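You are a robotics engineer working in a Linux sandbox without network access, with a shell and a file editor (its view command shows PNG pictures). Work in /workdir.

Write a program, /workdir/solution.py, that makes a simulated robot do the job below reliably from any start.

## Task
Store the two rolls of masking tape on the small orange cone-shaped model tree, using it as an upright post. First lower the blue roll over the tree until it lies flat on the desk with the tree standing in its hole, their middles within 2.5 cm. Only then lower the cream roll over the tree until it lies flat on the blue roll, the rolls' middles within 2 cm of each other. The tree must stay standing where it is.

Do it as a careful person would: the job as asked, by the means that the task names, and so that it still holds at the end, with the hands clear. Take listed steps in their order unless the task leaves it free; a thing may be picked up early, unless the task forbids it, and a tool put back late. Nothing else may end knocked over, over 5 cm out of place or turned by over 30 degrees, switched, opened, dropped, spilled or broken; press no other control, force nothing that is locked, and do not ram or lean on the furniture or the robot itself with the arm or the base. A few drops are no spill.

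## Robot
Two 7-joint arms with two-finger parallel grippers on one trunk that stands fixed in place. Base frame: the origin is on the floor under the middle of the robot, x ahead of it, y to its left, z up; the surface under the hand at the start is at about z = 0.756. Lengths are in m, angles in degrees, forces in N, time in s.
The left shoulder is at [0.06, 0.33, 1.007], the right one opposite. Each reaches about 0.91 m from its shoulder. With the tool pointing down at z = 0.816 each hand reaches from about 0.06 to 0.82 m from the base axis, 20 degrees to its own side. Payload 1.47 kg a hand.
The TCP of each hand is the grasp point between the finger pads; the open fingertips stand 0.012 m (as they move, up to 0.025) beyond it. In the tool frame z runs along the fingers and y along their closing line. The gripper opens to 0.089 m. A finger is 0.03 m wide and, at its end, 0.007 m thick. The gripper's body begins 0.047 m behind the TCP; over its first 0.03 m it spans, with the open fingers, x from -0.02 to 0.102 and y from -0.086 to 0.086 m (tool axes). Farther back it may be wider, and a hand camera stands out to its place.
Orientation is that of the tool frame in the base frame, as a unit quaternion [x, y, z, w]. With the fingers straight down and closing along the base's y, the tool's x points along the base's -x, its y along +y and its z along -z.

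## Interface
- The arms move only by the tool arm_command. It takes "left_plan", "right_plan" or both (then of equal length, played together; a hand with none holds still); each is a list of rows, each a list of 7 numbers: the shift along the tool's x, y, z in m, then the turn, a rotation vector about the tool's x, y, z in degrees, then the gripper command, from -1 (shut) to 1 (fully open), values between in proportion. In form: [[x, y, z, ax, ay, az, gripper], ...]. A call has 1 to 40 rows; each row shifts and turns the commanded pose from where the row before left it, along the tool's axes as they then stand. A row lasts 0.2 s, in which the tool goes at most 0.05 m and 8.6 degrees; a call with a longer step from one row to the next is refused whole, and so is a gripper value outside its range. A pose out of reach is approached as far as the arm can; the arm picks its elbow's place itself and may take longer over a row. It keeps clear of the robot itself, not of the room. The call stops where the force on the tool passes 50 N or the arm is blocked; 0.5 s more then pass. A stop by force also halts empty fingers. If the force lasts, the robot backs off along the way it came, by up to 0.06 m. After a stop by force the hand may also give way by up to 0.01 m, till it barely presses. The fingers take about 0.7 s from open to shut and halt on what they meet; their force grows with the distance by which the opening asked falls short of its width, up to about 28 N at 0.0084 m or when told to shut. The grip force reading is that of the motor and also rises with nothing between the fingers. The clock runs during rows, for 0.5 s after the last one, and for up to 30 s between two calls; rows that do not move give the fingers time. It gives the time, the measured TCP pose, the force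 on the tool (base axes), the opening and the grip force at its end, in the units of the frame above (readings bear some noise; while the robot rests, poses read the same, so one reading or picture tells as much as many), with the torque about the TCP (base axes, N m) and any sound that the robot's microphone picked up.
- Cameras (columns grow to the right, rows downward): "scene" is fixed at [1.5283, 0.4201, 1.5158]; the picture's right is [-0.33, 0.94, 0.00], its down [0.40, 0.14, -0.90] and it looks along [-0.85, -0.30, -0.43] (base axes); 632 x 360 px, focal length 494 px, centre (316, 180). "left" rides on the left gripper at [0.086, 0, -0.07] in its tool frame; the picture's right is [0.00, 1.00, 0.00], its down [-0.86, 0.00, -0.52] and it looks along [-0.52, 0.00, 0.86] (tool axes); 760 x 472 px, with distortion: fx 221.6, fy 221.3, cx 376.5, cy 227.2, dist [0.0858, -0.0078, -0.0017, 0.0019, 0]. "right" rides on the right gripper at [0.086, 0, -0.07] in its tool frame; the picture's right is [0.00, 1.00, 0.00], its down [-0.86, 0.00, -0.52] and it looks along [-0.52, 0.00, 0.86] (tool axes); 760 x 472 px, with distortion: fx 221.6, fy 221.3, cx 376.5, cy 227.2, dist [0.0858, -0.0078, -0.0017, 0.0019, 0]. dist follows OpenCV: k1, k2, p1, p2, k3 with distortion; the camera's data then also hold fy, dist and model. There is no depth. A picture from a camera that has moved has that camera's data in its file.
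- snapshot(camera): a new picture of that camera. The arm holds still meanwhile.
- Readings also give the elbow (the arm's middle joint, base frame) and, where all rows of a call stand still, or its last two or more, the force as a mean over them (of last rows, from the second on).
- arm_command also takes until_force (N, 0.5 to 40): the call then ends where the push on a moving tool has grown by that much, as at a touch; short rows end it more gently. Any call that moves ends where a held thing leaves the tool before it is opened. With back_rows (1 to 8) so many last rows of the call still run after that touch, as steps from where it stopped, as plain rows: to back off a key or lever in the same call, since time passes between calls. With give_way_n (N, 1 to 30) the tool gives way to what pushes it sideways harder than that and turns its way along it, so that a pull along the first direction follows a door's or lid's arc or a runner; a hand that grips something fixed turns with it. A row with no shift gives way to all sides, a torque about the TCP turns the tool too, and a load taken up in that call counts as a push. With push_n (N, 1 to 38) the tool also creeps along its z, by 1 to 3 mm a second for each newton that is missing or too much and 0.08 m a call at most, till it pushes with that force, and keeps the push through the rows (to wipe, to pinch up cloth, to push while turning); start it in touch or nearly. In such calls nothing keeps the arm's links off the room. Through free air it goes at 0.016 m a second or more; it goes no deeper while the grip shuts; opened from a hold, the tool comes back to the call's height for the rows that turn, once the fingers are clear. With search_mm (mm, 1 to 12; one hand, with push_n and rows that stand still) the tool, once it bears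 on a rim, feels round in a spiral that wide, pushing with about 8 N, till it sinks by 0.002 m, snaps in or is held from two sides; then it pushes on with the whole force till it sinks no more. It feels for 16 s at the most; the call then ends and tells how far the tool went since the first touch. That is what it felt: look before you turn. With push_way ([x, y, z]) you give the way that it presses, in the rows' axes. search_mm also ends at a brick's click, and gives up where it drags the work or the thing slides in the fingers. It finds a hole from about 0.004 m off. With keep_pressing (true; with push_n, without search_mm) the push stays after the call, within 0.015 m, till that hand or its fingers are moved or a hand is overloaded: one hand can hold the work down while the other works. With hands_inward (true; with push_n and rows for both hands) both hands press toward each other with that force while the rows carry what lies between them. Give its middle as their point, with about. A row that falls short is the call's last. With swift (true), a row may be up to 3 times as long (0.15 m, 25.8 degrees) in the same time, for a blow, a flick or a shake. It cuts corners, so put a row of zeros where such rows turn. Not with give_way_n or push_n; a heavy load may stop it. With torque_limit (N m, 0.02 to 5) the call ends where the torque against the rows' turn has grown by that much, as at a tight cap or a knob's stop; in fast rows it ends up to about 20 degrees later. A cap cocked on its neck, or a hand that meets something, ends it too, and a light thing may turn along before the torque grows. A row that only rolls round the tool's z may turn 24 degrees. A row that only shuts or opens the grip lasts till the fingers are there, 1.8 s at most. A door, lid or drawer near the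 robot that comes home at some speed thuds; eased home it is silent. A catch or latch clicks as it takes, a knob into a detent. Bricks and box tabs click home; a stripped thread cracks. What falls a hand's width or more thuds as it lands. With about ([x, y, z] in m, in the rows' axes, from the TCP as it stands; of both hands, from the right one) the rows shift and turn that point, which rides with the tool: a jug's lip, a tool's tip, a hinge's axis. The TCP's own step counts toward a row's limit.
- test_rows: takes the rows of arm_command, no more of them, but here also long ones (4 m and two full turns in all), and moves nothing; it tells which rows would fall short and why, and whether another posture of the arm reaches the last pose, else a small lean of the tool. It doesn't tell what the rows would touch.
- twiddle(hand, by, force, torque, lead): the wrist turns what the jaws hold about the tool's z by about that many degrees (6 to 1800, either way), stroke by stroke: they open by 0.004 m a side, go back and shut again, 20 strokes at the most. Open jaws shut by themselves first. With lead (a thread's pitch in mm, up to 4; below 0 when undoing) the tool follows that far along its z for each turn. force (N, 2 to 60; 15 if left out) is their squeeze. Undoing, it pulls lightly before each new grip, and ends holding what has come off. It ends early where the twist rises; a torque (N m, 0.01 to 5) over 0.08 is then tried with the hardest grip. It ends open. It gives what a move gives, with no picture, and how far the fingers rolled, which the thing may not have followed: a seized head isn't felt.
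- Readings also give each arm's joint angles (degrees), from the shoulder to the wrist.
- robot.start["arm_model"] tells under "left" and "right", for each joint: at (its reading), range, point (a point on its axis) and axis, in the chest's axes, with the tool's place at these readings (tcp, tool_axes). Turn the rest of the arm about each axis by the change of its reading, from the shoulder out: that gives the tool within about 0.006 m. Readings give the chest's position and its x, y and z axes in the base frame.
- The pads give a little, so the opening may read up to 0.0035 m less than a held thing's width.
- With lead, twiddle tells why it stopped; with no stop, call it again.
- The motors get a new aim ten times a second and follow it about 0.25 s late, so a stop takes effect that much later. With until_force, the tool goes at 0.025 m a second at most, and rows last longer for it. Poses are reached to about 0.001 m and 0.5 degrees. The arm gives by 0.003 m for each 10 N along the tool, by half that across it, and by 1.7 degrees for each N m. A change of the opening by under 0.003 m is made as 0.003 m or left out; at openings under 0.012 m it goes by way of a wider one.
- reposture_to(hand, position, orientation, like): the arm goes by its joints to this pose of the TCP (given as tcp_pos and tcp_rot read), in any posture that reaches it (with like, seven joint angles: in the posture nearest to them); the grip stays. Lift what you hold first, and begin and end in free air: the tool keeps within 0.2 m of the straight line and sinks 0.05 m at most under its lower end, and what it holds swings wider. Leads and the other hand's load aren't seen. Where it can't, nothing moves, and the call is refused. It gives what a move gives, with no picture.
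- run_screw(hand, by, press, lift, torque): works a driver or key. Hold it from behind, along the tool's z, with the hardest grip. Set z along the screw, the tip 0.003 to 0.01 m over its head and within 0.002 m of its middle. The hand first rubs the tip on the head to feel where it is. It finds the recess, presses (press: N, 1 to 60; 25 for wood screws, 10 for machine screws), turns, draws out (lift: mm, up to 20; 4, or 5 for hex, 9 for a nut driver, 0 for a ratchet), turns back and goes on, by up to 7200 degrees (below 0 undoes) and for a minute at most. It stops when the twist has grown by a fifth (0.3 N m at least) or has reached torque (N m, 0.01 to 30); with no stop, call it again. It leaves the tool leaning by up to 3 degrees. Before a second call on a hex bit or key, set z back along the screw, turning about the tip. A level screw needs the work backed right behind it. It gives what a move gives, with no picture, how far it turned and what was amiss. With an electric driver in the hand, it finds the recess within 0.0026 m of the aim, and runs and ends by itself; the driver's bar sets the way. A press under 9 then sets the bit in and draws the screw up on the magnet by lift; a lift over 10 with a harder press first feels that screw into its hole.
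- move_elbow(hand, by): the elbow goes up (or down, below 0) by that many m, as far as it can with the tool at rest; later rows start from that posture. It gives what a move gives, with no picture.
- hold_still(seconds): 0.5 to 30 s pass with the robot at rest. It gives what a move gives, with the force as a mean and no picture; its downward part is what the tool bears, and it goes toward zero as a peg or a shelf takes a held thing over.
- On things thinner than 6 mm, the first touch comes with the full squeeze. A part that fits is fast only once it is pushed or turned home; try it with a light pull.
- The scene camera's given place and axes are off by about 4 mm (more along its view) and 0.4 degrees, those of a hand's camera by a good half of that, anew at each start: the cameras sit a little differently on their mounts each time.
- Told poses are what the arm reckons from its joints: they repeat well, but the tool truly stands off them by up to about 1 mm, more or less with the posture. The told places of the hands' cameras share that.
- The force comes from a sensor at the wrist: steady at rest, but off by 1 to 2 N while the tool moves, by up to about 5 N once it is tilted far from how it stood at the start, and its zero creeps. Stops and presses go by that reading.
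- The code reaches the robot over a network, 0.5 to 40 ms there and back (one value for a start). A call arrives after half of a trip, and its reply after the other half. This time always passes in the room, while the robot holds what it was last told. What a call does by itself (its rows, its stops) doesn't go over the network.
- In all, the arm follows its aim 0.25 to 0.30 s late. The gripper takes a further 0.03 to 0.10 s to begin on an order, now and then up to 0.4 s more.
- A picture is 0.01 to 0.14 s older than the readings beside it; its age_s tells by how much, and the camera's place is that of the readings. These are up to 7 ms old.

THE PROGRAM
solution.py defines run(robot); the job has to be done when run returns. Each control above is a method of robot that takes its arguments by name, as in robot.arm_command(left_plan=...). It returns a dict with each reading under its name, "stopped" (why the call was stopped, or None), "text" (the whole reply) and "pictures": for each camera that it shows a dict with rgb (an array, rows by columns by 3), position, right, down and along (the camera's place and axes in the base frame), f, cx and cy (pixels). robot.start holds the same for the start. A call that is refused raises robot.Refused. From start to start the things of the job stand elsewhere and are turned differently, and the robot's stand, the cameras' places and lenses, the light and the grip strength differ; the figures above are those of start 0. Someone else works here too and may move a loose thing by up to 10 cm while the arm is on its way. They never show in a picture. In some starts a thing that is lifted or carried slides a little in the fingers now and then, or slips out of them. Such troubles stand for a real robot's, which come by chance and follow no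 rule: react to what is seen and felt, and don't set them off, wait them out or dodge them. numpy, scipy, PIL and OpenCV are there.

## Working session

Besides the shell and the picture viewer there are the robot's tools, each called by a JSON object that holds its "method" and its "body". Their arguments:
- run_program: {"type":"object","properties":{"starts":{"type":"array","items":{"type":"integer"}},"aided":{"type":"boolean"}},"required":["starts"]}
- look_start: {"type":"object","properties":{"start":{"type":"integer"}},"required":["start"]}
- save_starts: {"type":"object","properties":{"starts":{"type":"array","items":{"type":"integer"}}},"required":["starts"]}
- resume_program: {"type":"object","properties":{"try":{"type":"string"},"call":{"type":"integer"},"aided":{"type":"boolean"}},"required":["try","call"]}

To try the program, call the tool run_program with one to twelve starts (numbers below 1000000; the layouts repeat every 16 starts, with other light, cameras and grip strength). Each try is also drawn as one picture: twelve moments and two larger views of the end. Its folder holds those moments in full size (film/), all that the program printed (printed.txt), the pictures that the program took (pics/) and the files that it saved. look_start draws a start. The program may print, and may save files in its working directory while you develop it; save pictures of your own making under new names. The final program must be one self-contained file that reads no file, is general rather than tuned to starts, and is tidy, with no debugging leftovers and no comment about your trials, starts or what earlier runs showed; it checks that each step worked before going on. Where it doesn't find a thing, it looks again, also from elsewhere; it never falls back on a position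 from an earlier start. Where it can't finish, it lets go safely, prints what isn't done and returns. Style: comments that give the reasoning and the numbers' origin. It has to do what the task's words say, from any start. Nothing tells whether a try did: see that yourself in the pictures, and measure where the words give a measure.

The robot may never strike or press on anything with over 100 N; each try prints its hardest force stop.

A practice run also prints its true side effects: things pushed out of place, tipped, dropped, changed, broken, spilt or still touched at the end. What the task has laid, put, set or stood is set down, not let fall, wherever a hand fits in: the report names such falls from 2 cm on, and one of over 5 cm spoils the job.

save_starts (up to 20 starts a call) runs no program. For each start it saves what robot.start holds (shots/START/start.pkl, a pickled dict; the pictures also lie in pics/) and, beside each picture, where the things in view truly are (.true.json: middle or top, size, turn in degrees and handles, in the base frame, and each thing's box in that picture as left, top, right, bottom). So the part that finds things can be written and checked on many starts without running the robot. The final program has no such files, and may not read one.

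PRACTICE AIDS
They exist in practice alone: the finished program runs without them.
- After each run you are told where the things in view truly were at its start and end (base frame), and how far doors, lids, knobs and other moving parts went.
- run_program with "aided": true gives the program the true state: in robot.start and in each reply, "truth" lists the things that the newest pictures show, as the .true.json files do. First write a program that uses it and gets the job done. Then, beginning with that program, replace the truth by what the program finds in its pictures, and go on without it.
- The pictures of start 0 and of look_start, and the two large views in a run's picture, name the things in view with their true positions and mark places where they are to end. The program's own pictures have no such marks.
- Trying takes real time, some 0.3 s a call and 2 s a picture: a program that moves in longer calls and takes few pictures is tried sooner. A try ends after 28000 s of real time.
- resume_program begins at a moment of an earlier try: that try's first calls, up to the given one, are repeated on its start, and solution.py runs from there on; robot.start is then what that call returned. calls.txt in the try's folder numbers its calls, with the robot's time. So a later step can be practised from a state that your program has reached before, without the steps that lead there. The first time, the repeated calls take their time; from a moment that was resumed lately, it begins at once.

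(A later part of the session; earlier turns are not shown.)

```bash
cd /workdir/runs; f(){ sed 's/np.float64//g; s/array//g' $1/log.txt | cut -c1-200; }; f 009_start21 | grep -B22 -A12 "shifted too far"; echo ======; f 009_start24 | grep -B3 "isn't in"; echo =====; f 009_start25 | grep -E "^t=|GRIP|roll" | cut -c1-170 | sed -n '12,95p'
```

```text
  snap 0 look_at [([0.56, 0.0, 0.768], 0), ([0.366, -0.329, 0.768], 0)] [0.387, 0.113, 0.796] 0
     fit_tree ([0.3886, 0.1149, 0.756], 'score', ([0.99]), ([1.]))
t=18.4 l go<look_at n4 [0.3742, -0.0331, 0.907] 15 o 0.0888 F [0.1, 0.1, 0.6] q [-38, -42, 89, 129, 28, 45, 50] 
  snap 1 look_at [([0.56, 0.0, 0.768], 0), ([0.366, -0.329, 0.768], 0)] [0.387, 0.113, 0.796] 0
     best_fit ('blue', [0.5605, 0.0026, 0.7704], (0.6), 'q', (1.0))
     fit_tree ([0.3881, 0.1152, 0.756], 'score', ([0.98]), ([1.]))
  GRIP blue left 1 30 0.046 clutter 0.0 gap 0.062
t=20.7 l go<approach n5 [0.5336, 0.0403, 0.905] 30 o 0.0456 F [-0.2, 0.5, -0.1] q [-75, -44, 103, 113, 29, 47, 47] 
  snap 2 approach [([0.56, 0.0, 0.768], 0), ([0.366, -0.329, 0.768], 0)] [0.387, 0.113, 0.796] 0
     best_fit ('blue', [0.5614, 0.0035, 0.7698], (1.0), 'q', (1.0))
t=24.4 l approach<pick n15 [0.5341, 0.0397, 0.8333] 30 o 0.0456 F [-0.2, 0.1, 0.3] q [-80, -48, 112, 116, 35, 38, 46] 
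  snap 3 approach [([0.56, 0.0, 0.768], 0), ([0.366, -0.329, 0.768], 0)] [0.387, 0.113, 0.796] 0
     best_fit ('blue', [0.5614, 0.0026, 0.7686], (0.9), 'q', (1.0))
t=27.1 l approach<pick n10 [0.533, 0.0393, 0.7881] 30 o 0.0456 F [-0.1, 0.2, 0.2] q [-84, -52, 118, 116, 39, 34, 46] 
  snap 4 approach [([0.56, 0.0, 0.768], 0), ([0.366, -0.329, 0.768], 0)] [0.387, 0.113, 0.796] 0
     best_fit ('blue', [0.5614, 0.0018, 0.7681], (0.8), 'q', (1.0))
t=28.4 l pick<store n1 [0.533, 0.0393, 0.7882] 30 o 0.0211 F [-0.3, 0.2, 0.6] q [-84, -52, 118, 116, 39, 34, 46] 
  snap 5 check_hold [([0.561, 0.003, 0.769], 0), ([0.366, -0.329, 0.768], 0)] [0.387, 0.113, 0.796] 0
     best_fit ('blue', [0.5625, 0.0045, 0.7682], (0.8), 'q', (1.0))
t=30.5 l carry<place n7 [0.5334, 0.0392, 0.8899] 30 o 0.0228 F [0.1, 0.2, -1.1] q [-76, -46, 104, 114, 32, 45, 47] 
  snap 6 check_hold [([0.564, 0.007, 0.856], 15), ([0.366, -0.329, 0.768], 0)] [0.387, 0.113, 0.796] 0
     best_fit ('blue', None)
blue roll: it has shifted too far in the fingers
t=33.8 l free_hand<store n13 [0.5338, 0.0397, 0.8288] 30 o 0.0228 F [-0.2, 0.3, -0.8] q [-80, -50, 112, 116, 36, 38, 46] 
t=38.1 l touch_down<free_hand n26 [0.5338, 0.0403, 0.7962] 30 o 0.0208 F [-0.2, 0.3, -0.8] q [-83, -52, 116, 116, 39, 35, 45] stopped in row 19 (left hand): the force on the tool changed by as much as
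t=39.1 l release<free_hand n1 [0.5339, 0.0403, 0.7963] 30 o 0.0304 F [-0.3, 0.2, 0.1] q [-83, -52, 116, 116, 39, 35, 45] 
t=40.8 l go<rise n6 [0.5338, 0.0402, 0.8559] 30 o 0.0304 F [-0.3, 0.3, -0.1] q [-78, -48, 108, 115, 35, 42, 46] 
t=41.8 l go<rise n2 [0.5335, 0.0404, 0.9068] 30 o 0.0304 F [-0.5, 0.1, 0.0] q [-75, -45, 102, 113, 31, 48, 46] 
t=42.7 l free_hand<store n1 [0.5336, 0.0402, 0.9068] 30 o 0.0464 F [-0.1, 0.1, 0.1] q [-75, -46, 102, 113, 31, 48, 46] 
t=44.8 l go<look_at n8 [0.2754, 0.0497, 0.9053] 30 o 0.0464 F [-0.3, 0.1, 0.3] q [-11, -55, 72, 146, 33, 58, 63] 
  snap 7 look_at [([0.563, 0.006, 0.768], 0), ([0.366, -0.329, 0.768], 0)] [0.387, 0.113, 0.796] 0
     fit_tree ([0.3885, 0.115, 0.756], 'score', ([0.99]), ([1.]))
t=46.8 l go<look_at n4 [0.375, -0.0295, 0.9051] 15 o 0.0464 F [0.1, 0.4, 0.1] q [-39, -43, 89, 129, 30, 46, 48] 
  snap 8 look_at [([0.563, 0.006, 0.768], 0), ([0.366, -0.329, 0.768], 0)] [0.387, 0.113, 0.796] 0
     best_fit ('blue', [0.5632, 0.0074, 0.7701], (0.4), 'q', (1.0))
======
  snap 5 check_hold [([0.388, 0.421, 0.769], 0), ([0.334, -0.096, 0.768], 0)] [0.385, 0.121, 0.796] 0
     best_fit ('blue', [0.3877, 0.4244, 0.77], (0.9), 'q', (1.0))
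t=34.0 l carry<place n7 [0.3468, 0.4036, 0.8674] 105 o 0.0 F [-0.3, -0.4, -0.2] q [-62, -46, 66, 157, 22, 52, 84] stopped in row 6 (left hand): the held thing left the tool; the commanded pose is now 
blue roll: it isn't in the fingers
--
  snap 25 check_hold [([0.376, 0.124, 0.768], 0), ([0.339, -0.094, 0.769], 0)] [0.385, 0.121, 0.796] 0
     best_fit ('cream', [0.3409, -0.0934, 0.7691], (0.9), 'q', (1.0))
t=89.5 l carry<place n7 [0.31, -0.0589, 0.8541] 30 o 0.0 F [0.2, -0.3, -0.1] q [-39, -43, 100, 126, 25, 49, 77] stopped in row 5 (left hand): the held thing left the tool; the commanded pose is now th
cream roll: it isn't in the fingers
=====
t=35.5 l carry<place n8 [0.3655, 0.3494, 0.8945] -75 o 0.0213 F [-0.4, -0.4, -0.9] q [2, -28, -20, 157, 19, 52, -103] 
t=40.2 l carry<place n19 [0.341, -0.1158, 0.8921] -45 o 0.0213 F [-0.3, -0.2, -0.9] q [-1, 9, 58, 132, -35, 22, 41] 
t=42.6 l carry<place n5 [0.3246, -0.2107, 0.8961] -45 o 0.0213 F [-0.7, -0.6, -1.0] q [21, 25, 49, 113, -49, 35, 55] 
t=44.4 l centre_on_tree<place n1 [0.3265, -0.2128, 0.894] -45 o 0.0213 F [-0.3, 0.0, -1.0] q [21, 26, 48, 113, -49, 35, 55] 
t=46.7 l carry<place n9 [0.3277, -0.2134, 0.8507] -45 o 0.0213 F [-0.4, -0.3, -1.0] q [25, 30, 43, 113, -56, 32, 60] 
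t=48.8 l carry<place n7 [0.3271, -0.2142, 0.8209] -45 o 0.0213 F [-0.7, -0.3, -1.3] q [28, 33, 39, 112, -61, 29, 64] 
t=53.4 l touch_down<set_down n24 [0.3265, -0.2149, 0.7881] -45 o 0.0213 F [-0.6, -0.8, 0.1] q [30, 37, 36, 111, -67, 27, 70] stopped in row 19 (left hand): the force on t
t=54.5 l release<set_down n1 [0.327, -0.2139, 0.788] -45 o 0.0304 F [-0.8, -0.3, 0.0] q [30, 37, 36, 112, -67, 27, 70] 
t=56.5 l go<rise n7 [0.328, -0.2141, 0.8568] -45 o 0.0304 F [-0.7, -0.3, 0.1] q [25, 30, 44, 113, -55, 32, 60] 
t=57.4 l go<rise n2 [0.3261, -0.2142, 0.9059] -45 o 0.0304 F [-0.8, -0.3, -0.3] q [21, 25, 49, 112, -47, 36, 53] 
t=62.1 l go<park n20 [0.3593, 0.4606, 0.9572] -80 o 0.0304 F [-0.3, -0.2, -0.2] q [-4, -23, -30, 139, 12, 70, -117] 
t=66.0 r go<look_at n17 [0.2817, -0.0896, 0.905] -45 o 0.0889 F [-1.7, -0.6, 0.0] q [-7, -45, 65, 148, 19, 58, 84] 
t=67.4 r go<look_at n1 [0.2739, -0.0962, 0.9067] -45 o 0.0889 F [-1.2, -0.1, -0.1] q [-4, -47, 63, 149, 19, 59, 83] 
The blue roll lies flat round the tree, its middle 14 mm from the tree's.
t=68.8 r go<look_at n1 [0.2845, -0.0943, 0.9057] -45 o 0.0889 F [-1.1, -0.1, -0.3] q [-7, -45, 64, 148, 18, 58, 83] 
t=71.6 r go<look_at n7 [0.2799, -0.2115, 0.9058] -90 o 0.0889 F [0.1, -0.5, 1.3] q [-19, -51, 58, 152, 20, 73, 104] 
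  GRIP cream right -1 90 0.046 clutter 0.01 gap 0.1
t=78.2 r go<approach n25 [0.3005, -0.3548, 0.9054] 90 o 0.0455 F [0.2, 1.5, -1.1] q [52, -95, -66, 156, -49, 92, -58] 
t=82.0 r approach<pick n15 [0.3052, -0.3453, 0.8327] 90 o 0.0455 F [0.0, 1.0, -1.2] q [50, -96, -82, 161, -63, 86, -59] 
t=84.5 r approach<pick n9 [0.3048, -0.3453, 0.7878] 90 o 0.0455 F [0.0, 1.1, -1.0] q [48, -95, -92, 162, -73, 82, -61] 
t=86.3 r pick<store n1 [0.3048, -0.3452, 0.7878] 90 o 0.0217 F [0.0, 1.1, -1.1] q [48, -95, -92, 162, -73, 82, -61] 
t=88.4 r carry<place n7 [0.3041, -0.3457, 0.8852] 90 o 0.0217 F [0.0, 1.1, -2.1] q [53, -95, -70, 158, -53, 90, -56] 
t=91.3 r carry<place n21 [0.2953, -0.3075, 0.8866] 15 o 0.0217 F [-1.5, 1.2, -2.7] q [49, -115, -59, 181, -72, 95, 31] 
cream roll: the hand fell short with it (None)
t=92.4 r free_hand<store n2 [0.2945, -0.3078, 0.9063] 15 o 0.0217 F [-1.3, 1.0, -2.7] q [51, -112, -51, 178, -65, 92, 32] 
t=95.2 r free_hand<store n11 [0.3049, -0.3447, 0.9059] 90 o 0.0217 F [0.3, 0.9, -2.4] q [54, -94, -66, 156, -49, 90, -55] 
t=98.9 r free_hand<store n16 [0.3046, -0.3447, 0.827] 90 o 0.0217 F [0.1, 1.1, -2.3] q [49, -95, -83, 162, -64, 85, -59] 
t=103.8 r touch_down<free_hand n25 [0.305, -0.345, 0.7881] 90 o 0.0217 F [-0.1, 0.7, -1.0] q [48, -95, -92, 162, -73, 82, -61] stopped in row 22 (right hand): the force o
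t=104.8 r release<free_hand n1 [0.305, -0.3449, 0.7881] 90 o 0.0308 F [0.0, 1.2, -1.3] q [48, -95, -92, 162, -73, 82, -61] 
t=106.7 r go<rise n7 [0.3047, -0.3445, 0.8568] 90 o 0.0308 F [-0.4, 1.6, -1.4] q [51, -95, -76, 160, -58, 87, -58] 
t=107.8 r go<rise n2 [0.3048, -0.3442, 0.9063] 90 o 0.0308 F [-0.1, 1.2, -1.5] q [54, -94, -66, 156, -49, 90, -56] 
t=108.8 r free_hand<store n1 [0.3047, -0.3442, 0.9062] 90 o 0.0455 F [-0.2, 1.2, -1.4] q [54, -94, -66, 156, -49, 90, -56] 
t=113.3 r go<look_at n19 [0.2865, -0.0939, 0.9051] -45 o 0.0455 F [-1.1, -0.2, -0.5] q [60, -18, 1, 148, -26, 61, 120] 
t=115.1 r go<look_at n3 [0.2277, -0.1514, 0.9062] -60 o 0.0455 F [-0.8, -0.4, -0.2] q [62, -32, 3, 156, -20, 70, 133] 
t=117.2 r go<look_at n5 [0.2816, -0.2145, 0.9063] -90 o 0.0455 F [-0.3, -0.9, 1.0] q [47, -27, -4, 152, -20, 73, 143] 
  GRIP cream right 1 -90 0.046 clutter 0.01 gap 0.099
t=119.3 r go<approach n4 [0.3026, -0.3396, 0.9053] -90 o 0.0455 F [-0.1, -1.1, 1.0] q [36, -40, -18, 161, -35, 73, 129] 
t=123.0 r approach<pick n15 [0.3047, -0.3388, 0.8327] -90 o 0.0455 F [0.0, -0.9, 0.9] q [34, -28, -20, 167, -40, 55, 135] 
t=125.5 r approach<pick n9 [0.3038, -0.3377, 0.7877] -90 o 0.0455 F [-0.1, -1.1, 0.9] q [34, -17, -23, 168, -46, 44, 141] 
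t=126.6 r pick<store n1 [0.3043, -0.3376, 0.7876] -90 o 0.0213 F [-0.1, -1.0, 1.0] q [34, -17, -23, 168, -46, 44, 141] 
t=128.7 r carry<place n7 [0.3041, -0.3377, 0.8837] -90 o 0.0213 F [-0.3, -1.1, 0.0] q [36, -38, -18, 163, -36, 68, 131] 
t=131.8 r carry<place n26 [0.2949, -0.3113, 0.8853] -4 o 0.0213 F [-1.6, 0.7, -2.4] q [61, -116, -54, 181, -76, 104, 58] 
cream roll: the hand fell short with it (None)
t=133.2 r free_hand<store n3 [0.2943, -0.3111, 0.9061] -3 o 0.0213 F [-1.5, 1.0, -2.6] q [62, -110, -46, 178, -68, 99, 58] 
t=136.1 r free_hand<store n12 [0.304, -0.3384, 0.9053] -90 o 0.0213 F [0.3, -0.9, 0.1] q [68, -52, -43, 158, -50, 89, 145] 
t=139.9 r free_hand<store n16 [0.3043, -0.3383, 0.8277] -90 o 0.0213 F [-0.3, -1.0, 0.3] q [70, -42, -55, 164, -59, 73, 150] 
t=145.0 r touch_down<free_hand n26 [0.3046, -0.3379, 0.7873] -90 o 0.0213 F [-0.2, -0.9, 1.2] q [75, -34, -66, 165, -65, 62, 154] stopped in row 23 (right hand): the forc
t=146.0 r release<free_hand n1 [0.3046, -0.3378, 0.7873] -90 o 0.0304 F [-0.2, -1.0, 1.0] q [75, -34, -66, 165, -65, 62, 154] 
t=147.9 r go<rise n7 [0.3037, -0.3382, 0.8562] -90 o 0.0304 F [-0.2, -1.0, 1.0] q [68, -47, -50, 163, -55, 79, 148] 
t=148.9 r go<rise n2 [0.3038, -0.338, 0.9062] -90 o 0.0304 F [0.0, -1.0, 1.0] q [67, -52, -42, 158, -49, 89, 145] 
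t=149.8 r free_hand<store n1 [0.3039, -0.3379, 0.9063] -90 o 0.0465 F [-0.1, -1.0, 1.0] q [67, -52, -42, 158, -49, 89, 145] 
t=151.8 r go<look_at n7 [0.2852, -0.0933, 0.9047] -45 o 0.0465 F [-1.1, -0.3, -0.5] q [102, -23, -39, 146, -40, 69, 132] 
t=154.2 r go<look_at n6 [0.301, -0.2277, 0.9057] -90 o 0.0465 F [-0.4, -1.0, 0.9] q [84, -34, -42, 150, -37, 81, 155] 
t=155.9 r go<look_at n1 [0.2804, -0.2178, 0.9056] -90 o 0.0465 F [-0.2, -1.1, 1.0] q [85, -35, -38, 151, -34, 82, 158] 
  GRIP cream right 1 -90 0.046 clutter 0.01 gap 0.103
t=158.1 r go<approach n4 [0.3036, -0.3429, 0.9054] -90 o 0.0465 F [-0.4, -1.3, 1.1] q [68, -54, -44, 158, -50, 90, 144] 
t=161.8 r approach<pick n15 [0.304, -0.342, 0.8334] -90 o 0.0465 F [-0.2, -1.2, 1.1] q [70, -45, -56, 164, -60, 76, 150] 
t=164.5 r approach<pick n10 [0.3035, -0.3412, 0.788] -90 o 0.0465 F [-0.3, -1.1, 1.2] q [76, -36, -67, 165, -67, 65, 155] 
t=165.8 r pick<store n1 [0.3029, -0.3419, 0.7881] -90 o 0.0206 F [-0.3, -1.4, 0.9] q [75, -37, -67, 166, -67, 65, 155] 
t=167.9 r carry<place n7 [0.3032, -0.3414, 0.8853] -90 o 0.0206 F [-0.3, -1.1, 0.1] q [68, -52, -46, 160, -53, 86, 146] 
t=170.6 r carry<place n10 [0.327, -0.2103, 0.8841] -15 o 0.0206 F [-1.3, 0.8, -1.9] q [85, -62, -49, 167, -70, 72, 98] 
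t=172.3 r carry<place n5 [0.3708, -0.1308, 0.8839] -15 o 0.0206 F [-0.9, 0.7, -2.3] q [106, -41, -61, 152, -69, 63, 106] 
t=173.2 r centre_on_tree<place n1 [0.3686, -0.1286, 0.8839] -15 o 0.0206 F [-1.6, 0.8, -2.0] q [106, -41, -61, 152, -69, 63, 106] 
t=175.6 r carry<place n9 [0.3692, -0.1291, 0.8409] -15 o 0.0206 F [-1.8, 0.7, -2.2] q [111, -35, -70, 154, -75, 54, 112] 
t=179.7 r touch_down<set_down n27 [0.3699, -0.1285, 0.813] -15 o 0.0206 F [-2.0, 0.5, -0.5] q [117, -30, -79, 154, -79, 49, 116] stopped in row 17 (right hand): the force
t=180.8 r release<set_down n1 [0.3691, -0.1293, 0.8129] -15 o 0.0297 F [-1.7, 0.6, -1.0] q [116, -30, -78, 154, -79, 49, 116] 
t=182.3 r go<rise n5 [0.3692, -0.1289, 0.8565] -15 o 0.0297 F [-1.9, 0.7, -1.4] q [108, -36, -66, 153, -72, 57, 109] 
t=183.4 r go<rise n2 [0.3693, -0.1284, 0.9062] -15 o 0.0297 F [-1.7, 0.7, -1.2] q [105, -43, -57, 150, -66, 66, 104] 
t=184.8 r go<look_at n4 [0.2829, -0.0917, 0.9053] -45 o 0.0297 F [-1.3, 0.0, -0.2] q [114, -28, -48, 146, -45, 73, 137] 
t=186.2 r go<look_at n1 [0.2753, -0.0831, 0.9062] -45 o 0.0297 F [-1.4, 0.2, -0.1] q [115, -26, -48, 144, -42, 73, 137] 
The cream roll lies flat round the tree, its middle 14 mm from the blue roll's.
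t=191.1 r go<park n17 [0.3601, -0.4603, 0.9555] 80 o 0.0297 F [-0.3, 1.8, -1.6] q [61, -94, -62, 134, -51, 100, -56] 
Both rolls are stored on the tree.
```

```bash
cd /workdir && cat dev/main.py
```

```text
"""Lower the blue and then the cream roll of masking tape over the small model tree.

A roll is taken by its wall, one finger in the hole. The hand leans back, so that the tree's tip passes in
front of it and its camera looks down through the hole. Rolls and tree are found by fitting their outlines
to the hand cameras' pictures, and are looked at again before every step that depends on where they are.
Lengths are in m, angles in radians, forces in N; places are in the base frame.
"""
from collections import namedtuple

import cv2
import numpy as np
from scipy.ndimage import map_coordinates
from scipy.optimize import least_squares
from scipy.spatial.transform import Rotation

UP = np.array([0.0, 0.0, 1.0])
DESK = 0.756                                    # height of the desk, as the task gives it
WORK_AREA = ((0.16, 0.76), (-0.60, 0.60))       # x and y of the part of the desk that the hands reach

# A roll's measures: radius outside, over the card core and of the hole, and its height.
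OUTER, CORE, BORE, THICK = 0.056, 0.041, 0.038, 0.025
LAYER = {"blue": 0, "cream": 1}                 # how many rolls lie under it at the end
# (blue - red) / (red + green + blue) is about 0.3 on blue tape, -0.03 on cream tape and -0.3 on the wood.
COOLNESS = {"blue": (0.08, 1.0), "cream": (-0.15, 0.08)}

RIM = 72                                        # points sought on each of a roll's three visible circles
# Share of those points that must agree with a fit. A roll gives 0.9 or more in a free view and somewhat
# less in the hand; other pale round things give up to 0.8, so a roll at a new place needs more.
AGREE, AGREE_NEW = 0.7, 0.85

# The tree is three cones on a thin foot: (height, radius) of its lowest skirt and of points up its flank.
TREE_SKIRT = (0.017, 0.0187)
TREE_FLANK = np.array([(0.021, 0.0167), (0.036, 0.0141), (0.041, 0.0120), (0.054, 0.0102),
                       (0.060, 0.0083), (0.067, 0.0061), (0.074, 0.0039)])
TREE_TOP = 0.08

# An upright hand would land on the tree's tip; from a lean of 15 degrees on it clears it. More lean
# takes the pad's front corner out of the grip, so only a margin is added.
LEAN = np.radians(24)
HEADINGS = np.radians(np.arange(-150, 151, 15))
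PAD, TIP = 0.015, 0.025                         # half a finger's width; how far its tip is beyond the TCP
# The flat inner pad bridges the bore on a chord; the TCP lies midway between that and the outer face.
WALL = (OUTER + np.sqrt(BORE ** 2 - PAD ** 2)) / 2
# The TCP's height over the roll's underside that keeps the finger's lowest corner 3 mm clear, and its
# place along the heading that centres the part of the leaning pad which is on the wall.
GRIP_HEIGHT = 0.003 + PAD * np.sin(LEAN) + TIP * np.cos(LEAN)
GRIP_AHEAD = (THICK - 0.003) / 2 * np.tan(LEAN) - TIP * np.sin(LEAN)
HELD = (0.012, 0.030)                           # openings that mean a wall (0.021 between the pads) is held
TRAVEL = DESK + 0.15                            # TCP height at which the fingers are 4 cm above the tree
CARRY = TREE_TOP + 0.02                         # height of a carried roll's lowest edge over the desk
TOUCH = 4.0                                     # twice the force sensor's error while the tool moves
ATTEMPTS = 8

Roll = namedtuple("Roll", "centre normal")
# side: +1 if the roll's middle lies toward the tool's +y, else -1; width: the opening before closing.
Grip = namedtuple("Grip", "side heading width")


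class Setback(Exception):
    """A step didn't work, and the roll at hand has to be begun again."""


class Stuck(Exception):
    """The job can't be finished."""


# ---------------------------------------------------------------- geometry

def unit(vector):
    return vector / np.linalg.norm(vector, axis=-1, keepdims=True)


def level(bearing):
    """The horizontal unit vector for each bearing."""
    return np.stack([np.cos(bearing), np.sin(bearing), np.zeros_like(bearing)], -1)


def apart(a, b):
    """Distance seen from above."""
    return np.linalg.norm((a - b)[..., :2], axis=-1)


def at_height(place, z):
    return np.array([place[0], place[1], z])


def grid(xs, ys, step):
    """Spots on the desk that cover the ranges xs and ys."""
    x, y = np.meshgrid(np.arange(xs[0], xs[1] + step / 2, step), np.arange(ys[0], ys[1] + step / 2, step))
    return np.stack([x.ravel(), y.ravel(), np.full(x.size, DESK)], -1)


def flat_roll(place, layer):
    return Roll(at_height(place, DESK + (layer + 0.5) * THICK), UP)


def tilt(roll):
    return np.arccos(min(roll.normal[2], 1.0))


def lies_flat(roll, layer):
    """One picture tells height to 1 cm and tilt to 4 degrees; a roll propped on the other tilts by 13."""
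    off = abs(roll.centre[2] - flat_roll(roll.centre, layer).centre[2])
    return off < THICK / 2 and tilt(roll) < np.radians(8)


def hand_axes(heading, lean=LEAN):
    """The tool's axes as columns, with the camera's side toward the heading and the wrist leaning back."""
    x = np.cos(lean) * level(heading) + np.sin(lean) * UP
    z = np.sin(lean) * level(heading) - np.cos(lean) * UP
    return np.stack([x, np.cross(z, x), z], 1)


def inward(side, heading):
    """The direction from the gripped wall to the roll's middle."""
    return side * hand_axes(heading)[:, 1]


def grip_tcp(roll, side, heading):
    """Where the TCP has to be to hold the roll by its wall."""
    for layer in LAYER.values():
        if lies_flat(roll, layer):              # then its height is known better than the picture tells it
            roll = flat_roll(roll.centre, layer)
    out = -WALL * inward(side, heading)
    underside = max(DESK, roll.centre[2] - out @ roll.normal / roll.normal[2] - THICK / 2)
    return at_height(roll.centre + out + GRIP_AHEAD * level(heading), underside + GRIP_HEIGHT)


def tree_gap(tree, tcp, grip):
    """The room between the tree and the hand, taken as boxes round the fingers, their links and the body."""
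    z, radius = np.vstack([TREE_SKIRT, TREE_FLANK]).T
    points = (tree + z[:, None] * UP - tcp) @ hand_axes(grip.heading)
    points[:, 1] = np.abs(points[:, 1])
    boxes = (((-PAD, 0, -0.020), (PAD, grip.width / 2 + 0.013, TIP)),
             ((-PAD, 0, -0.047), (PAD, grip.width / 2 + 0.051, -0.020)),
             ((-0.02, 0, -0.200), (0.102, 0.086, -0.047)))
    return min(np.min(np.linalg.norm(points - np.clip(points, *box), axis=1) - radius) for box in boxes)


# ---------------------------------------------------------------- seeing

class View:
    """A hand camera's picture, read at points of the room. What the hand itself hides reads as NaN."""

    # Outlines of a finger and of its link: (y from the pad's face, z) in the tool frame, 1-2 mm too large.
    FINGER = (((-0.002, 0.026), (0.008, 0.026), (0.014, 0.008), (0.019, -0.020), (-0.002, -0.020)),
              ((-0.002, -0.016), (0.018, -0.016), (0.050, -0.040), (0.000, -0.050)))

    def __init__(self, picture, tcp, axes, opening):
        self.picture = picture
        self.eye = np.array(picture["position"])
        self.axes = np.array([picture[key] for key in ("right", "down", "along")])
        rgb = cv2.GaussianBlur(picture["rgb"].astype(np.float32), (0, 0), 0.6)
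        hand = np.zeros(rgb.shape[:2], np.uint8)
        hand[int(0.84 * len(hand)):] = 1        # the gripper's body fills the lowest sixth
        for outline in self.FINGER:
            for side in (1, -1):
                corners = np.array([(x, side * (opening / 2 + y), z) for x in (-PAD, PAD) for y, z in outline])
                cv2.fillConvexPoly(hand, cv2.convexHull(self.pixels(tcp + corners @ axes.T).astype(np.int32)), 1)
        rgb[hand > 0] = np.nan
        self.colours = np.moveaxis(rgb, -1, 0)
        # Both are ratios, so exposure drops out; the 15 keeps the grain of dark pixels down.
        self.coolness = (rgb[..., 2] - rgb[..., 0]) / (rgb.sum(-1) + 15)
        self.paleness = rgb.min(-1) / (2 * np.nanmean(rgb))

    def pixels(self, points):
        """Column and row of each point, by OpenCV's lens model."""
        x, y, z = np.moveaxis((points - self.eye) @ self.axes.T, -1, 0)
        x, y = x / np.maximum(z, 1e-3), y / np.maximum(z, 1e-3)
        k1, k2, p1, p2, k3 = self.picture["dist"]
        rr = np.minimum(x * x + y * y, 4.0)     # outside the picture the polynomial would fold back
        stretch = 1 + rr * (k1 + rr * (k2 + rr * k3))
        u = x * stretch + 2 * p1 * x * y + p2 * (rr + 2 * x * x)
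        v = y * stretch + 2 * p2 * x * y + p1 * (rr + 2 * y * y)
        return np.stack([self.picture["f"] * u + self.picture["cx"], self.picture["fy"] * v + self.picture["cy"]], -1)

    def sample(self, points, *layers):
        where = np.moveaxis(self.pixels(points), -1, 0)[::-1]
        return [map_coordinates(layer, where, order=1, cval=np.nan) for layer in layers]

    def pixel_size(self, points):
        return np.linalg.norm(points - self.eye, axis=-1) / self.picture["f"]

    def hidden_by(self, roll, points, margin=0.002):
        """Which points have the roll's wall between them and the camera."""
        rays = points - self.eye
        hidden = np.zeros(points.shape[:-1], bool)
        for height in np.linspace(-0.5, 0.5, 4) * THICK:
            middle = roll.centre + height * roll.normal
            share = ((middle - self.eye) @ roll.normal) / (rays @ roll.normal)
            radius = np.linalg.norm(self.eye + share[..., None] * rays - middle, axis=-1)
            hidden |= (share < 1) & (radius > BORE - margin) & (radius < OUTER + margin)
        return hidden


def roll_guesses(view, colour, layer):
    """The three spots that look most like a ring of this colour with wood beside it and in its hole."""
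    spots = grid(*WORK_AREA, 0.006)
    top = (layer + 1) * THICK

    def coolness(radius, height):
        return view.sample(spots[:, None] + radius * level(np.arange(16) * np.pi / 8) + height * UP, view.coolness)[0]

    # On one side the roll's wall hides the desk; the lesser of two heights' readings is wood all round.
    beside, hole = (np.fmin(coolness(radius, top), coolness(radius, 0)) for radius in (OUTER + 0.008, BORE - 0.008))
    tape = coolness((OUTER + CORE) / 2, top)
    low, high = COOLNESS[colour]
    votes = np.clip((tape - np.maximum(beside, hole)) / 0.1, 0, 1) * ((tape > low) & (tape < high))
    scores = np.nansum(votes, 1) / np.maximum(np.isfinite(votes).sum(1), 12)
    guesses = []
    while len(guesses) < 3 and scores.max() > 0.5:
        near = apart(spots, spots[scores.argmax()]) < BORE
        guesses.append(flat_roll(spots[near & (scores > 0.96 * scores.max())].mean(0), layer))
        scores[near] = 0
    return guesses


def roll_edges(view, colour, roll):
    """Direction, radius, height and visibility of points on the outline, the upper and the lower inner rim."""
    first = unit(np.cross([0.0, 1.0, 0.0], roll.normal))
    out = level(np.arange(RIM) * 2 * np.pi / RIM) @ [first, np.cross(roll.normal, first), roll.normal]
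    ray = roll.centre + OUTER * out - view.eye
    slant = np.sum(out * ray, -1) / -(ray @ roll.normal)        # below 0 where the outer wall faces the camera
    radius = np.repeat([OUTER, CORE if colour == "blue" else (CORE + BORE) / 2, BORE], RIM)
    height = np.concatenate([np.where(slant < 0, -0.5, 0.5), np.repeat([0.5, -0.5], RIM)]) * THICK
    through = ~view.hidden_by(roll, roll.centre + (BORE - 0.004) * out - THICK / 2 * roll.normal, 0.0)
    return np.tile(out, (3, 1)), radius, height, np.concatenate([np.ones(2 * RIM, bool), through & (slant > 0.35)])


def fit_roll(view, colour, guess, under=None):
    """Fit place and tilt to the edges within 1 cm of a guess; give the roll and the share of edges that agree.

    Of a roll that lies under another only an arc shows, so it is kept flat and at its height.
    """
    def posed(p):
        return Roll(guess.centre + p[:3], unit(guess.normal + [p[3] / OUTER, p[4] / OUTER, 0.0]))

    # Blue tape differs from all else in hue. Cream tape differs in paleness, and either edge of its core may show.
    layer = view.coolness if colour == "blue" else view.paleness
    slack = np.repeat([0, 0 if colour == "blue" else (CORE - BORE) / 2, 0], RIM)
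    p = np.zeros(5)
    # The search narrows, and height and tilt are let loose only once the place is nearly right.
    for reach, stiffness in ((0.010, 2.0), (0.007, 0.7), (0.005, 0.3), (0.004, 0.2), (0.003, 0.2)):
        roll = posed(p)
        out, radius, height, seen = roll_edges(view, colour, roll)
        points = roll.centre + radius[:, None] * out + height[:, None] * roll.normal
        offsets = np.arange(-reach - 0.001, reach + 0.00125, 0.0005)
        profile = view.sample(points[:, None] + offsets[:, None] * out[:, None], layer)[0]
        steps, offsets = profile[:, 4:] - profile[:, :-4], offsets[2:-2]
        seen &= np.isfinite(steps).all(1)
        if under is not None:
            seen &= ~view.hidden_by(under, points) & (np.arange(3 * RIM) < RIM)
            stiffness = 100.0
        # Tape mostly reads higher than what is beside it; through the hole anything may show.
        steps = np.nan_to_num(steps)
        steps[:RIM] = np.maximum(-steps[:RIM], 0.5 * steps[:RIM])
        steps[2 * RIM:] = np.abs(steps[2 * RIM:])
        sharp = seen & (steps.max(1) > 0.025)
        if sharp.sum() < (RIM if under is None else RIM / 2) / 2:
            return guess, 0.0
        best = np.argmax(steps / (1 + (offsets / reach) ** 2), 1)
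        rays = (points + offsets[best, None] * out - view.eye)[sharp]

        def misses(p):
            """Each edge's distance from its circle, levelling off for stray ones, then the pull to the guess."""
            roll = posed(p)
            middle = roll.centre + height[sharp, None] * roll.normal
            depth = ((middle - view.eye) @ roll.normal) / (rays @ roll.normal)
            miss = np.linalg.norm(view.eye + depth[:, None] * rays - middle, axis=-1) - radius[sharp]
            miss -= np.clip(miss, -slack[sharp], slack[sharp])
            return 1000 * np.concatenate([miss / np.hypot(1, 2 * miss / reach), stiffness * p[2:]])

        result = least_squares(misses, p, x_scale=0.001)
        p = result.x
    return posed(p), np.sum(np.abs(result.fun[:-3]) < 1.0) / seen.sum()


def best_fit(view, colour, guesses, least=AGREE):
    """The roll that fits best from any of the guesses, or None."""
    fits = [fit_roll(view, colour, fit_roll(view, colour, guess)[0]) for guess in guesses]
    roll, agree = max(fits, key=lambda fit: fit[1], default=(None, 0.0))
    return roll if agree > least else None


def see_roll(view, colour, hint=None):
    """Look for a roll in the whole picture, on the desk or on top of something, and where it was last seen."""
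    hints = [] if hint is None else [hint]
    guesses = [guess for layer in LAYER.values() for guess in roll_guesses(view, colour, layer)]
    return best_fit(view, colour, guesses + hints, AGREE_NEW) or best_fit(view, colour, hints)


def tree_scores(view, spots, held=None):
    """How well the outline of an upright tree shows at each spot (up to 1), and the share of it in view."""
< truncated lines 295-470 >
... from the start's pictures, then turn both hands to face the work."""
        views = [arm.view(self.robot.start["pictures"][arm.name]) for arm in self.arms.values()]
        self.tree = see_tree(views)
        for colour in LAYER:
            seen = (see_roll(view, colour) for view in views)
            self.rolls[colour] = next((roll for roll in seen if roll is not None), None)
        for arm in self.arms.values():
            # Down and back first, so that the hand turns clear of whatever overhangs the desk.
            arm.go(np.array([0.36, arm.tcp[1], DESK + 0.2]), lean=0.0)
            arm.park()

    def store(self, colour):
        """Look, and carry the roll to the tree again and again till it is seen to lie there as asked."""
        for attempt in range(ATTEMPTS + 1):
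            try:
                self.find_tree(colour)
                view = self.find_roll(colour)
                if self.is_stored(colour, view):
                    self.stored.append(colour)
                    return
                if attempt < ATTEMPTS:
                    self.place(colour, self.pick(colour, view))
            except Setback as setback:
                print(f"{colour} roll: {setback}")
                self.free_hand()
        raise Stuck(f"the {colour} roll isn't in place after {ATTEMPTS} attempts")

    # -- finding things

    def choose_arm(self, place):
        """Work with the arm on the side of the way from this place to the tree; near the middle either will do."""
        y = place[1] if self.tree is None else (place[1] + self.tree[1]) / 2
        if self.arm.side * y < (0.0 if self.arm.parked else -0.04):
            self.arm.park()
            self.arm = self.arms[-self.arm.side]

    def look_at(self, place):
        """Look at a place from 0.13 m short of it, where the fingers don't hide it and the tree's flanks show."""
        arm = self.arm
        aim = np.clip(at_height(place, TRAVEL), (0.28, -0.40, TRAVEL), (0.50, 0.42, TRAVEL))
        heading = min(HEADINGS, key=lambda h: arm.strain(aim - 0.13 * level(h), h) + 0.05 * abs(h - arm.heading))
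        arm.rise()
        arm.go(aim - 0.13 * level(heading), heading)
        return arm.look()

    def find(self, name, see, hint):
        """Give a picture aimed at the thing that shows it where another had, looking round till there is one."""
        beside = [] if hint is None else [hint + 0.08 * level(bearing) for bearing in np.radians([180, 60, -60])]
        others = iter(beside + self.SWEEP)
        aim = hint
        for _ in range(20):
            if aim is None:
                aim = next(others, None)
                if aim is None:
                    break
                self.choose_arm(aim)
            view = self.look_at(aim)
            aim = see(view)
            if aim is not None:
                if hint is not None and apart(aim, hint) < 0.025:
                    return view
                hint = aim
                self.choose_arm(aim)
        raise Stuck(f"{name} is nowhere to be seen")

    def find_tree(self, colour):
        def see(view):
            tree = see_tree([view], self.tree)
            self.tree = self.tree if tree is None else tree
            return tree

        if self.tree is not None:
            self.choose_arm(self.tree if self.rolls[colour] is None else self.rolls[colour].centre)
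        self.find("an upright tree", see, self.tree)

    def find_roll(self, colour):
        def see(view):
            roll = see_roll(view, colour, self.rolls[colour])
            self.rolls[colour] = roll or self.rolls[colour]
            return roll and roll.centre

        return self.find(f"the {colour} roll", see, self.rolls[colour] and self.rolls[colour].centre)

    def is_stored(self, colour, view):
        """Measure the task's distances within one picture, where the camera's own error drops out."""
        roll = self.rolls[colour]
        tree = fit_tree(view, self.tree)
        tree = self.tree if tree is None else tree
        if apart(roll.centre, tree) > BORE or not lies_flat(roll, LAYER[colour]):
            return False
        centre = fit_roll(view, colour, flat_roll(roll.centre, LAYER[colour]))[0].centre
        if colour == "blue":
            self.blue_offset = at_height(centre - tree, 0)
            other, distance, limit = "tree", apart(centre, tree), 0.025
        else:
            expected = flat_roll(tree + self.blue_offset, 0)
            blue, agree = fit_roll(view, "blue", expected, under=roll)
            self.blue_offset = at_height((blue if agree > AGREE else expected).centre - tree, 0)
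            other, distance, limit = "blue roll", apart(centre, tree + self.blue_offset), 0.020
        print(f"The {colour} roll lies flat round the tree, its middle {1000 * distance:.0f} mm from the {other}'s.")
        return distance < limit - 0.003         # what the measurement may be off by

    # -- taking a roll

    def goal(self, colour, side, heading):
        """Where the held roll's middle should go: the inner finger needs its share of the hole.

        The finger would touch the tree's skirt with the blue roll just about centred, the far wall with
        the roll 19 mm off, so the tree goes halfway; 3 mm ahead, its tip also gets more room from the hand.
        The cream roll stays above the skirt: it goes right over the blue one, unless that leaves under 6 mm.
        """
        toward = inward(side, heading)
        if colour == "blue":
            return self.tree - 0.010 * toward - 0.003 * level(heading)
        offset = self.blue_offset - max(0.0, 0.006 + self.blue_offset @ toward) * toward
        return self.tree + offset * min(1.0, 0.015 / np.linalg.norm(offset))

    def repeat_cost(self, side, heading):
        return sum(0.5 for arm, s, h in self.failed if (arm, s) == (self.arm, side) and abs(h - heading) < 0.6)

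    def place_cost(self, colour, side, heading):
        goal = self.goal(colour, side, heading)
        cost = self.arm.strain(grip_tcp(flat_roll(goal, 0), side, heading), heading) + self.repeat_cost(side, heading)
        return cost if colour == "blue" else cost + 30 * apart(goal, self.tree + self.blue_offset)

    def plan_grip(self, colour, view):
        """The grip that suits the arm here and at the tree, on the roll's near side and clear of other things."""
        roll = self.rolls[colour]
        placing = {side: min(self.place_cost(colour, side, h) for h in HEADINGS) for side in (1, -1)}

        def cost(grip):
            tcp = grip_tcp(roll, grip.side, grip.heading)
            gap = tree_gap(self.tree, tcp, grip)
            return (self.arm.strain(tcp, grip.heading) + tcp[0] + placing[grip.side]
                    + 15 * max(0, 0.06 - gap) + 500 * max(0, 0.008 - gap)
                    + clutter(view, roll, grip.side, grip.heading) + self.repeat_cost(grip.side, grip.heading)
                    + 3 * abs(roll.normal @ level(grip.heading))    # closing jaws level only a sideways tilt
                    + 30 * (0.046 - grip.width))

        # The wider opening leaves 12 mm on both sides of the wall; the narrower is for a tree in the hole.
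        grips = [Grip(side, heading, width) for side in (1, -1) for heading in HEADINGS for width in (0.046, 0.036)]
        grip = min(grips, key=cost)
        if tree_gap(self.tree, grip_tcp(roll, grip.side, grip.heading), grip) < 0.002:
            raise Stuck(f"the {colour} roll can't be gripped without touching the tree")
        return grip

    def approach(self, colour, grip):
        """Come down round the wall in stages. Give False as soon as the roll isn't where it was."""
        arm = self.arm
        arm.width = grip.width
        arm.go(at_height(grip_tcp(self.rolls[colour], grip.side, grip.heading), TRAVEL), grip.heading)
        # Next height over the grip (at 0.045 the tips are still 2 cm over the roll), and the shift that
        # may be followed on the way there; the first includes the camera's error turning with the hand.
        for height, shift in ((0.045, 0.020), (0.0, 0.008), (None, 0.006)):
            roll = best_fit(arm.look(), colour, [self.rolls[colour]])
            if roll is None or apart(roll.centre, self.rolls[colour].centre) > shift:
                return False
            self.rolls[colour] = roll
            if height is not None:
                target = grip_tcp(roll, grip.side, grip.heading) + height * UP
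                arm.slide(target, step=0.005, until_force=TOUCH)
        # The roll hasn't moved, so whatever ended the way down early is in the way of this grip.
        if np.linalg.norm(arm.tcp - target) > 0.004:
            self.failed.append((arm, grip.side, grip.heading))
            raise Setback("the fingers met something on the way down")
        return True

    def pick(self, colour, view):
        """Grip the roll and give the side of the hand that its middle is on."""
        for _ in range(ATTEMPTS):
            grip = self.plan_grip(colour, view)
            if self.approach(colour, grip):
                break
            print(f"{colour} roll: it has moved")
            view = self.find_roll(colour)
        else:
            raise Setback("it doesn't lie still")
        arm = self.arm
        self.origin = arm.tcp, arm.heading
        self.note_held(colour, self.rolls[colour])
        arm.set_width(0)
        self.check_hold(colour)
        return grip.side

    # -- carrying it

    def note_held(self, colour, roll):
        self.rolls[colour] = roll
        self.held = Roll((roll.centre - self.arm.tcp) @ self.arm.axes, roll.normal @ self.arm.axes)

    def held_roll(self):
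        return Roll(self.arm.tcp + self.arm.axes @ self.held.centre, self.arm.axes @ self.held.normal)

    def check_hold(self, colour):
        """Make sure that the roll is still in the fingers, and measure how it sits there now."""
        arm = self.arm
        self.rolls[colour] = expected = self.held_roll()
        if not arm.holds():
            raise Setback("it isn't in the fingers")
        view = arm.look()
        roll = best_fit(view, colour, [expected])
        if roll is None or tilt(roll) > np.radians(20):
            raise Setback("it has shifted too far in the fingers")
        self.note_held(colour, roll)
        return view

    def carry(self, colour, place, clearance, heading=None, **options):
        """Bring the held roll's middle over a place, its lowest edge so far above the desk, and look at it."""
        heading = self.arm.heading if heading is None else heading
        height = DESK + clearance + THICK / 2 + OUTER * np.sin(tilt(self.held_roll()))
        target = at_height(place, height) - hand_axes(heading) @ self.held.centre
        stopped = self.arm.slide(target, heading, **options)
        view = self.check_hold(colour)
        if np.linalg.norm(self.arm.tcp - target) > 0.005:
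            raise Setback(f"the hand fell short with it ({stopped})")
        return view

    def place(self, colour, side):
        arm = self.arm
        seat = LAYER[colour] * THICK
        self.carry(colour, self.held_roll().centre, CARRY, step=0.015)
        heading = min(HEADINGS, key=lambda h: self.place_cost(colour, side, h) + 0.02 * abs(h - arm.heading))
        try:
            # Halt just short of the tree, to allow for any sag before passing over its tip.
            way = at_height(self.tree - self.held_roll().centre, 0)
            self.carry(colour, self.tree - way * min(1.0, 0.09 / np.linalg.norm(way)), CARRY, heading, step=0.025)
            view = self.carry(colour, self.goal(colour, side, heading), CARRY, step=0.02)
            # The tree is too light to be felt, so it is sighted through the hole before each way down:
            # from above it, with its tip in the hole, and before its skirt enters.
            for clearance in [c for c in (0.055, 0.025) if c > seat + 0.01]:
                self.centre_on_tree(colour, side, view)
                view = self.carry(colour, self.goal(colour, side, heading), clearance, step=0.005, until_force=TOUCH)
            self.centre_on_tree(colour, side, view)
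            self.set_down(colour, seat)
        except Setback:
            if arm.holds():
                self.failed.append((arm, side, heading))
            raise

    def centre_on_tree(self, colour, side, view):
        tree = fit_tree(view, self.tree, self.held_roll())
        if tree is None:
            raise Setback("the tree doesn't show in its hole")
        self.tree = tree
        error = at_height(self.goal(colour, side, self.arm.heading) - self.held_roll().centre, 0)
        if np.linalg.norm(error) > 0.0015:
            self.arm.slide(self.arm.tcp + error, step=0.005)

    def touch_down(self, depth):
        """Sink at 1 cm a second, so that the stop's delay adds little force. Tell whether something was met."""
        return bool(self.arm.slide(self.arm.tcp - depth * UP, step=0.002, until_force=TOUCH))

    def set_down(self, colour, seat):
        rest = DESK + seat + THICK / 2
        touched = self.touch_down(self.held_roll().centre[2] - rest + 0.02)
        self.check_hold(colour)
        # Resting on the edge of a sagging roll, the middle stays a few millimetres up; a layer is 25.
        if not touched or self.held_roll().centre[2] > rest + 0.015:
            raise Setback("it doesn't come to rest where it should")
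        self.release()
        self.rolls[colour] = flat_roll(self.rolls[colour].centre, LAYER[colour])

    def release(self):
        """Open just enough for the pads, which give 3.5 mm, to come free; the tree is close behind one."""
        self.arm.set_width(self.arm.opening + 0.009)
        self.held = None
        self.arm.rise()

    def free_hand(self):
        """End with an empty hand at a safe height: a roll still held goes back to the free place it came from."""
        arm = self.arm
        if arm.holds():
            tcp, heading = self.origin
            if apart(arm.tcp, tcp) > 0.005:
                arm.slide(at_height(arm.tcp, TRAVEL), step=0.01)
                arm.slide(at_height(tcp, TRAVEL), heading, step=0.025)
            arm.slide(at_height(arm.tcp, min(arm.tcp[2], tcp[2] + 0.04)), step=0.005, until_force=TOUCH)
            self.touch_down(arm.tcp[2] - tcp[2] + 0.01)
        if arm.holds():
            self.release()
        self.held = None
        arm.rise()
        arm.set_width(0.046)

    def finish(self):
        if self.arm.holds():
            self.free_hand()
        for arm in self.arms.values():
            arm.park()


def run(robot):
    job = Job(robot)
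    for step in (job.run, job.finish):
        try:
            step()
        except (Setback, Stuck, robot.Refused) as problem:
            print(f"Can't go on: {problem}.")
    left = [colour for colour in LAYER if colour not in job.stored]
    print(f"Not done: storing the {' and the '.join(left)} roll." if left else "Both rolls are stored on the tree.")
```

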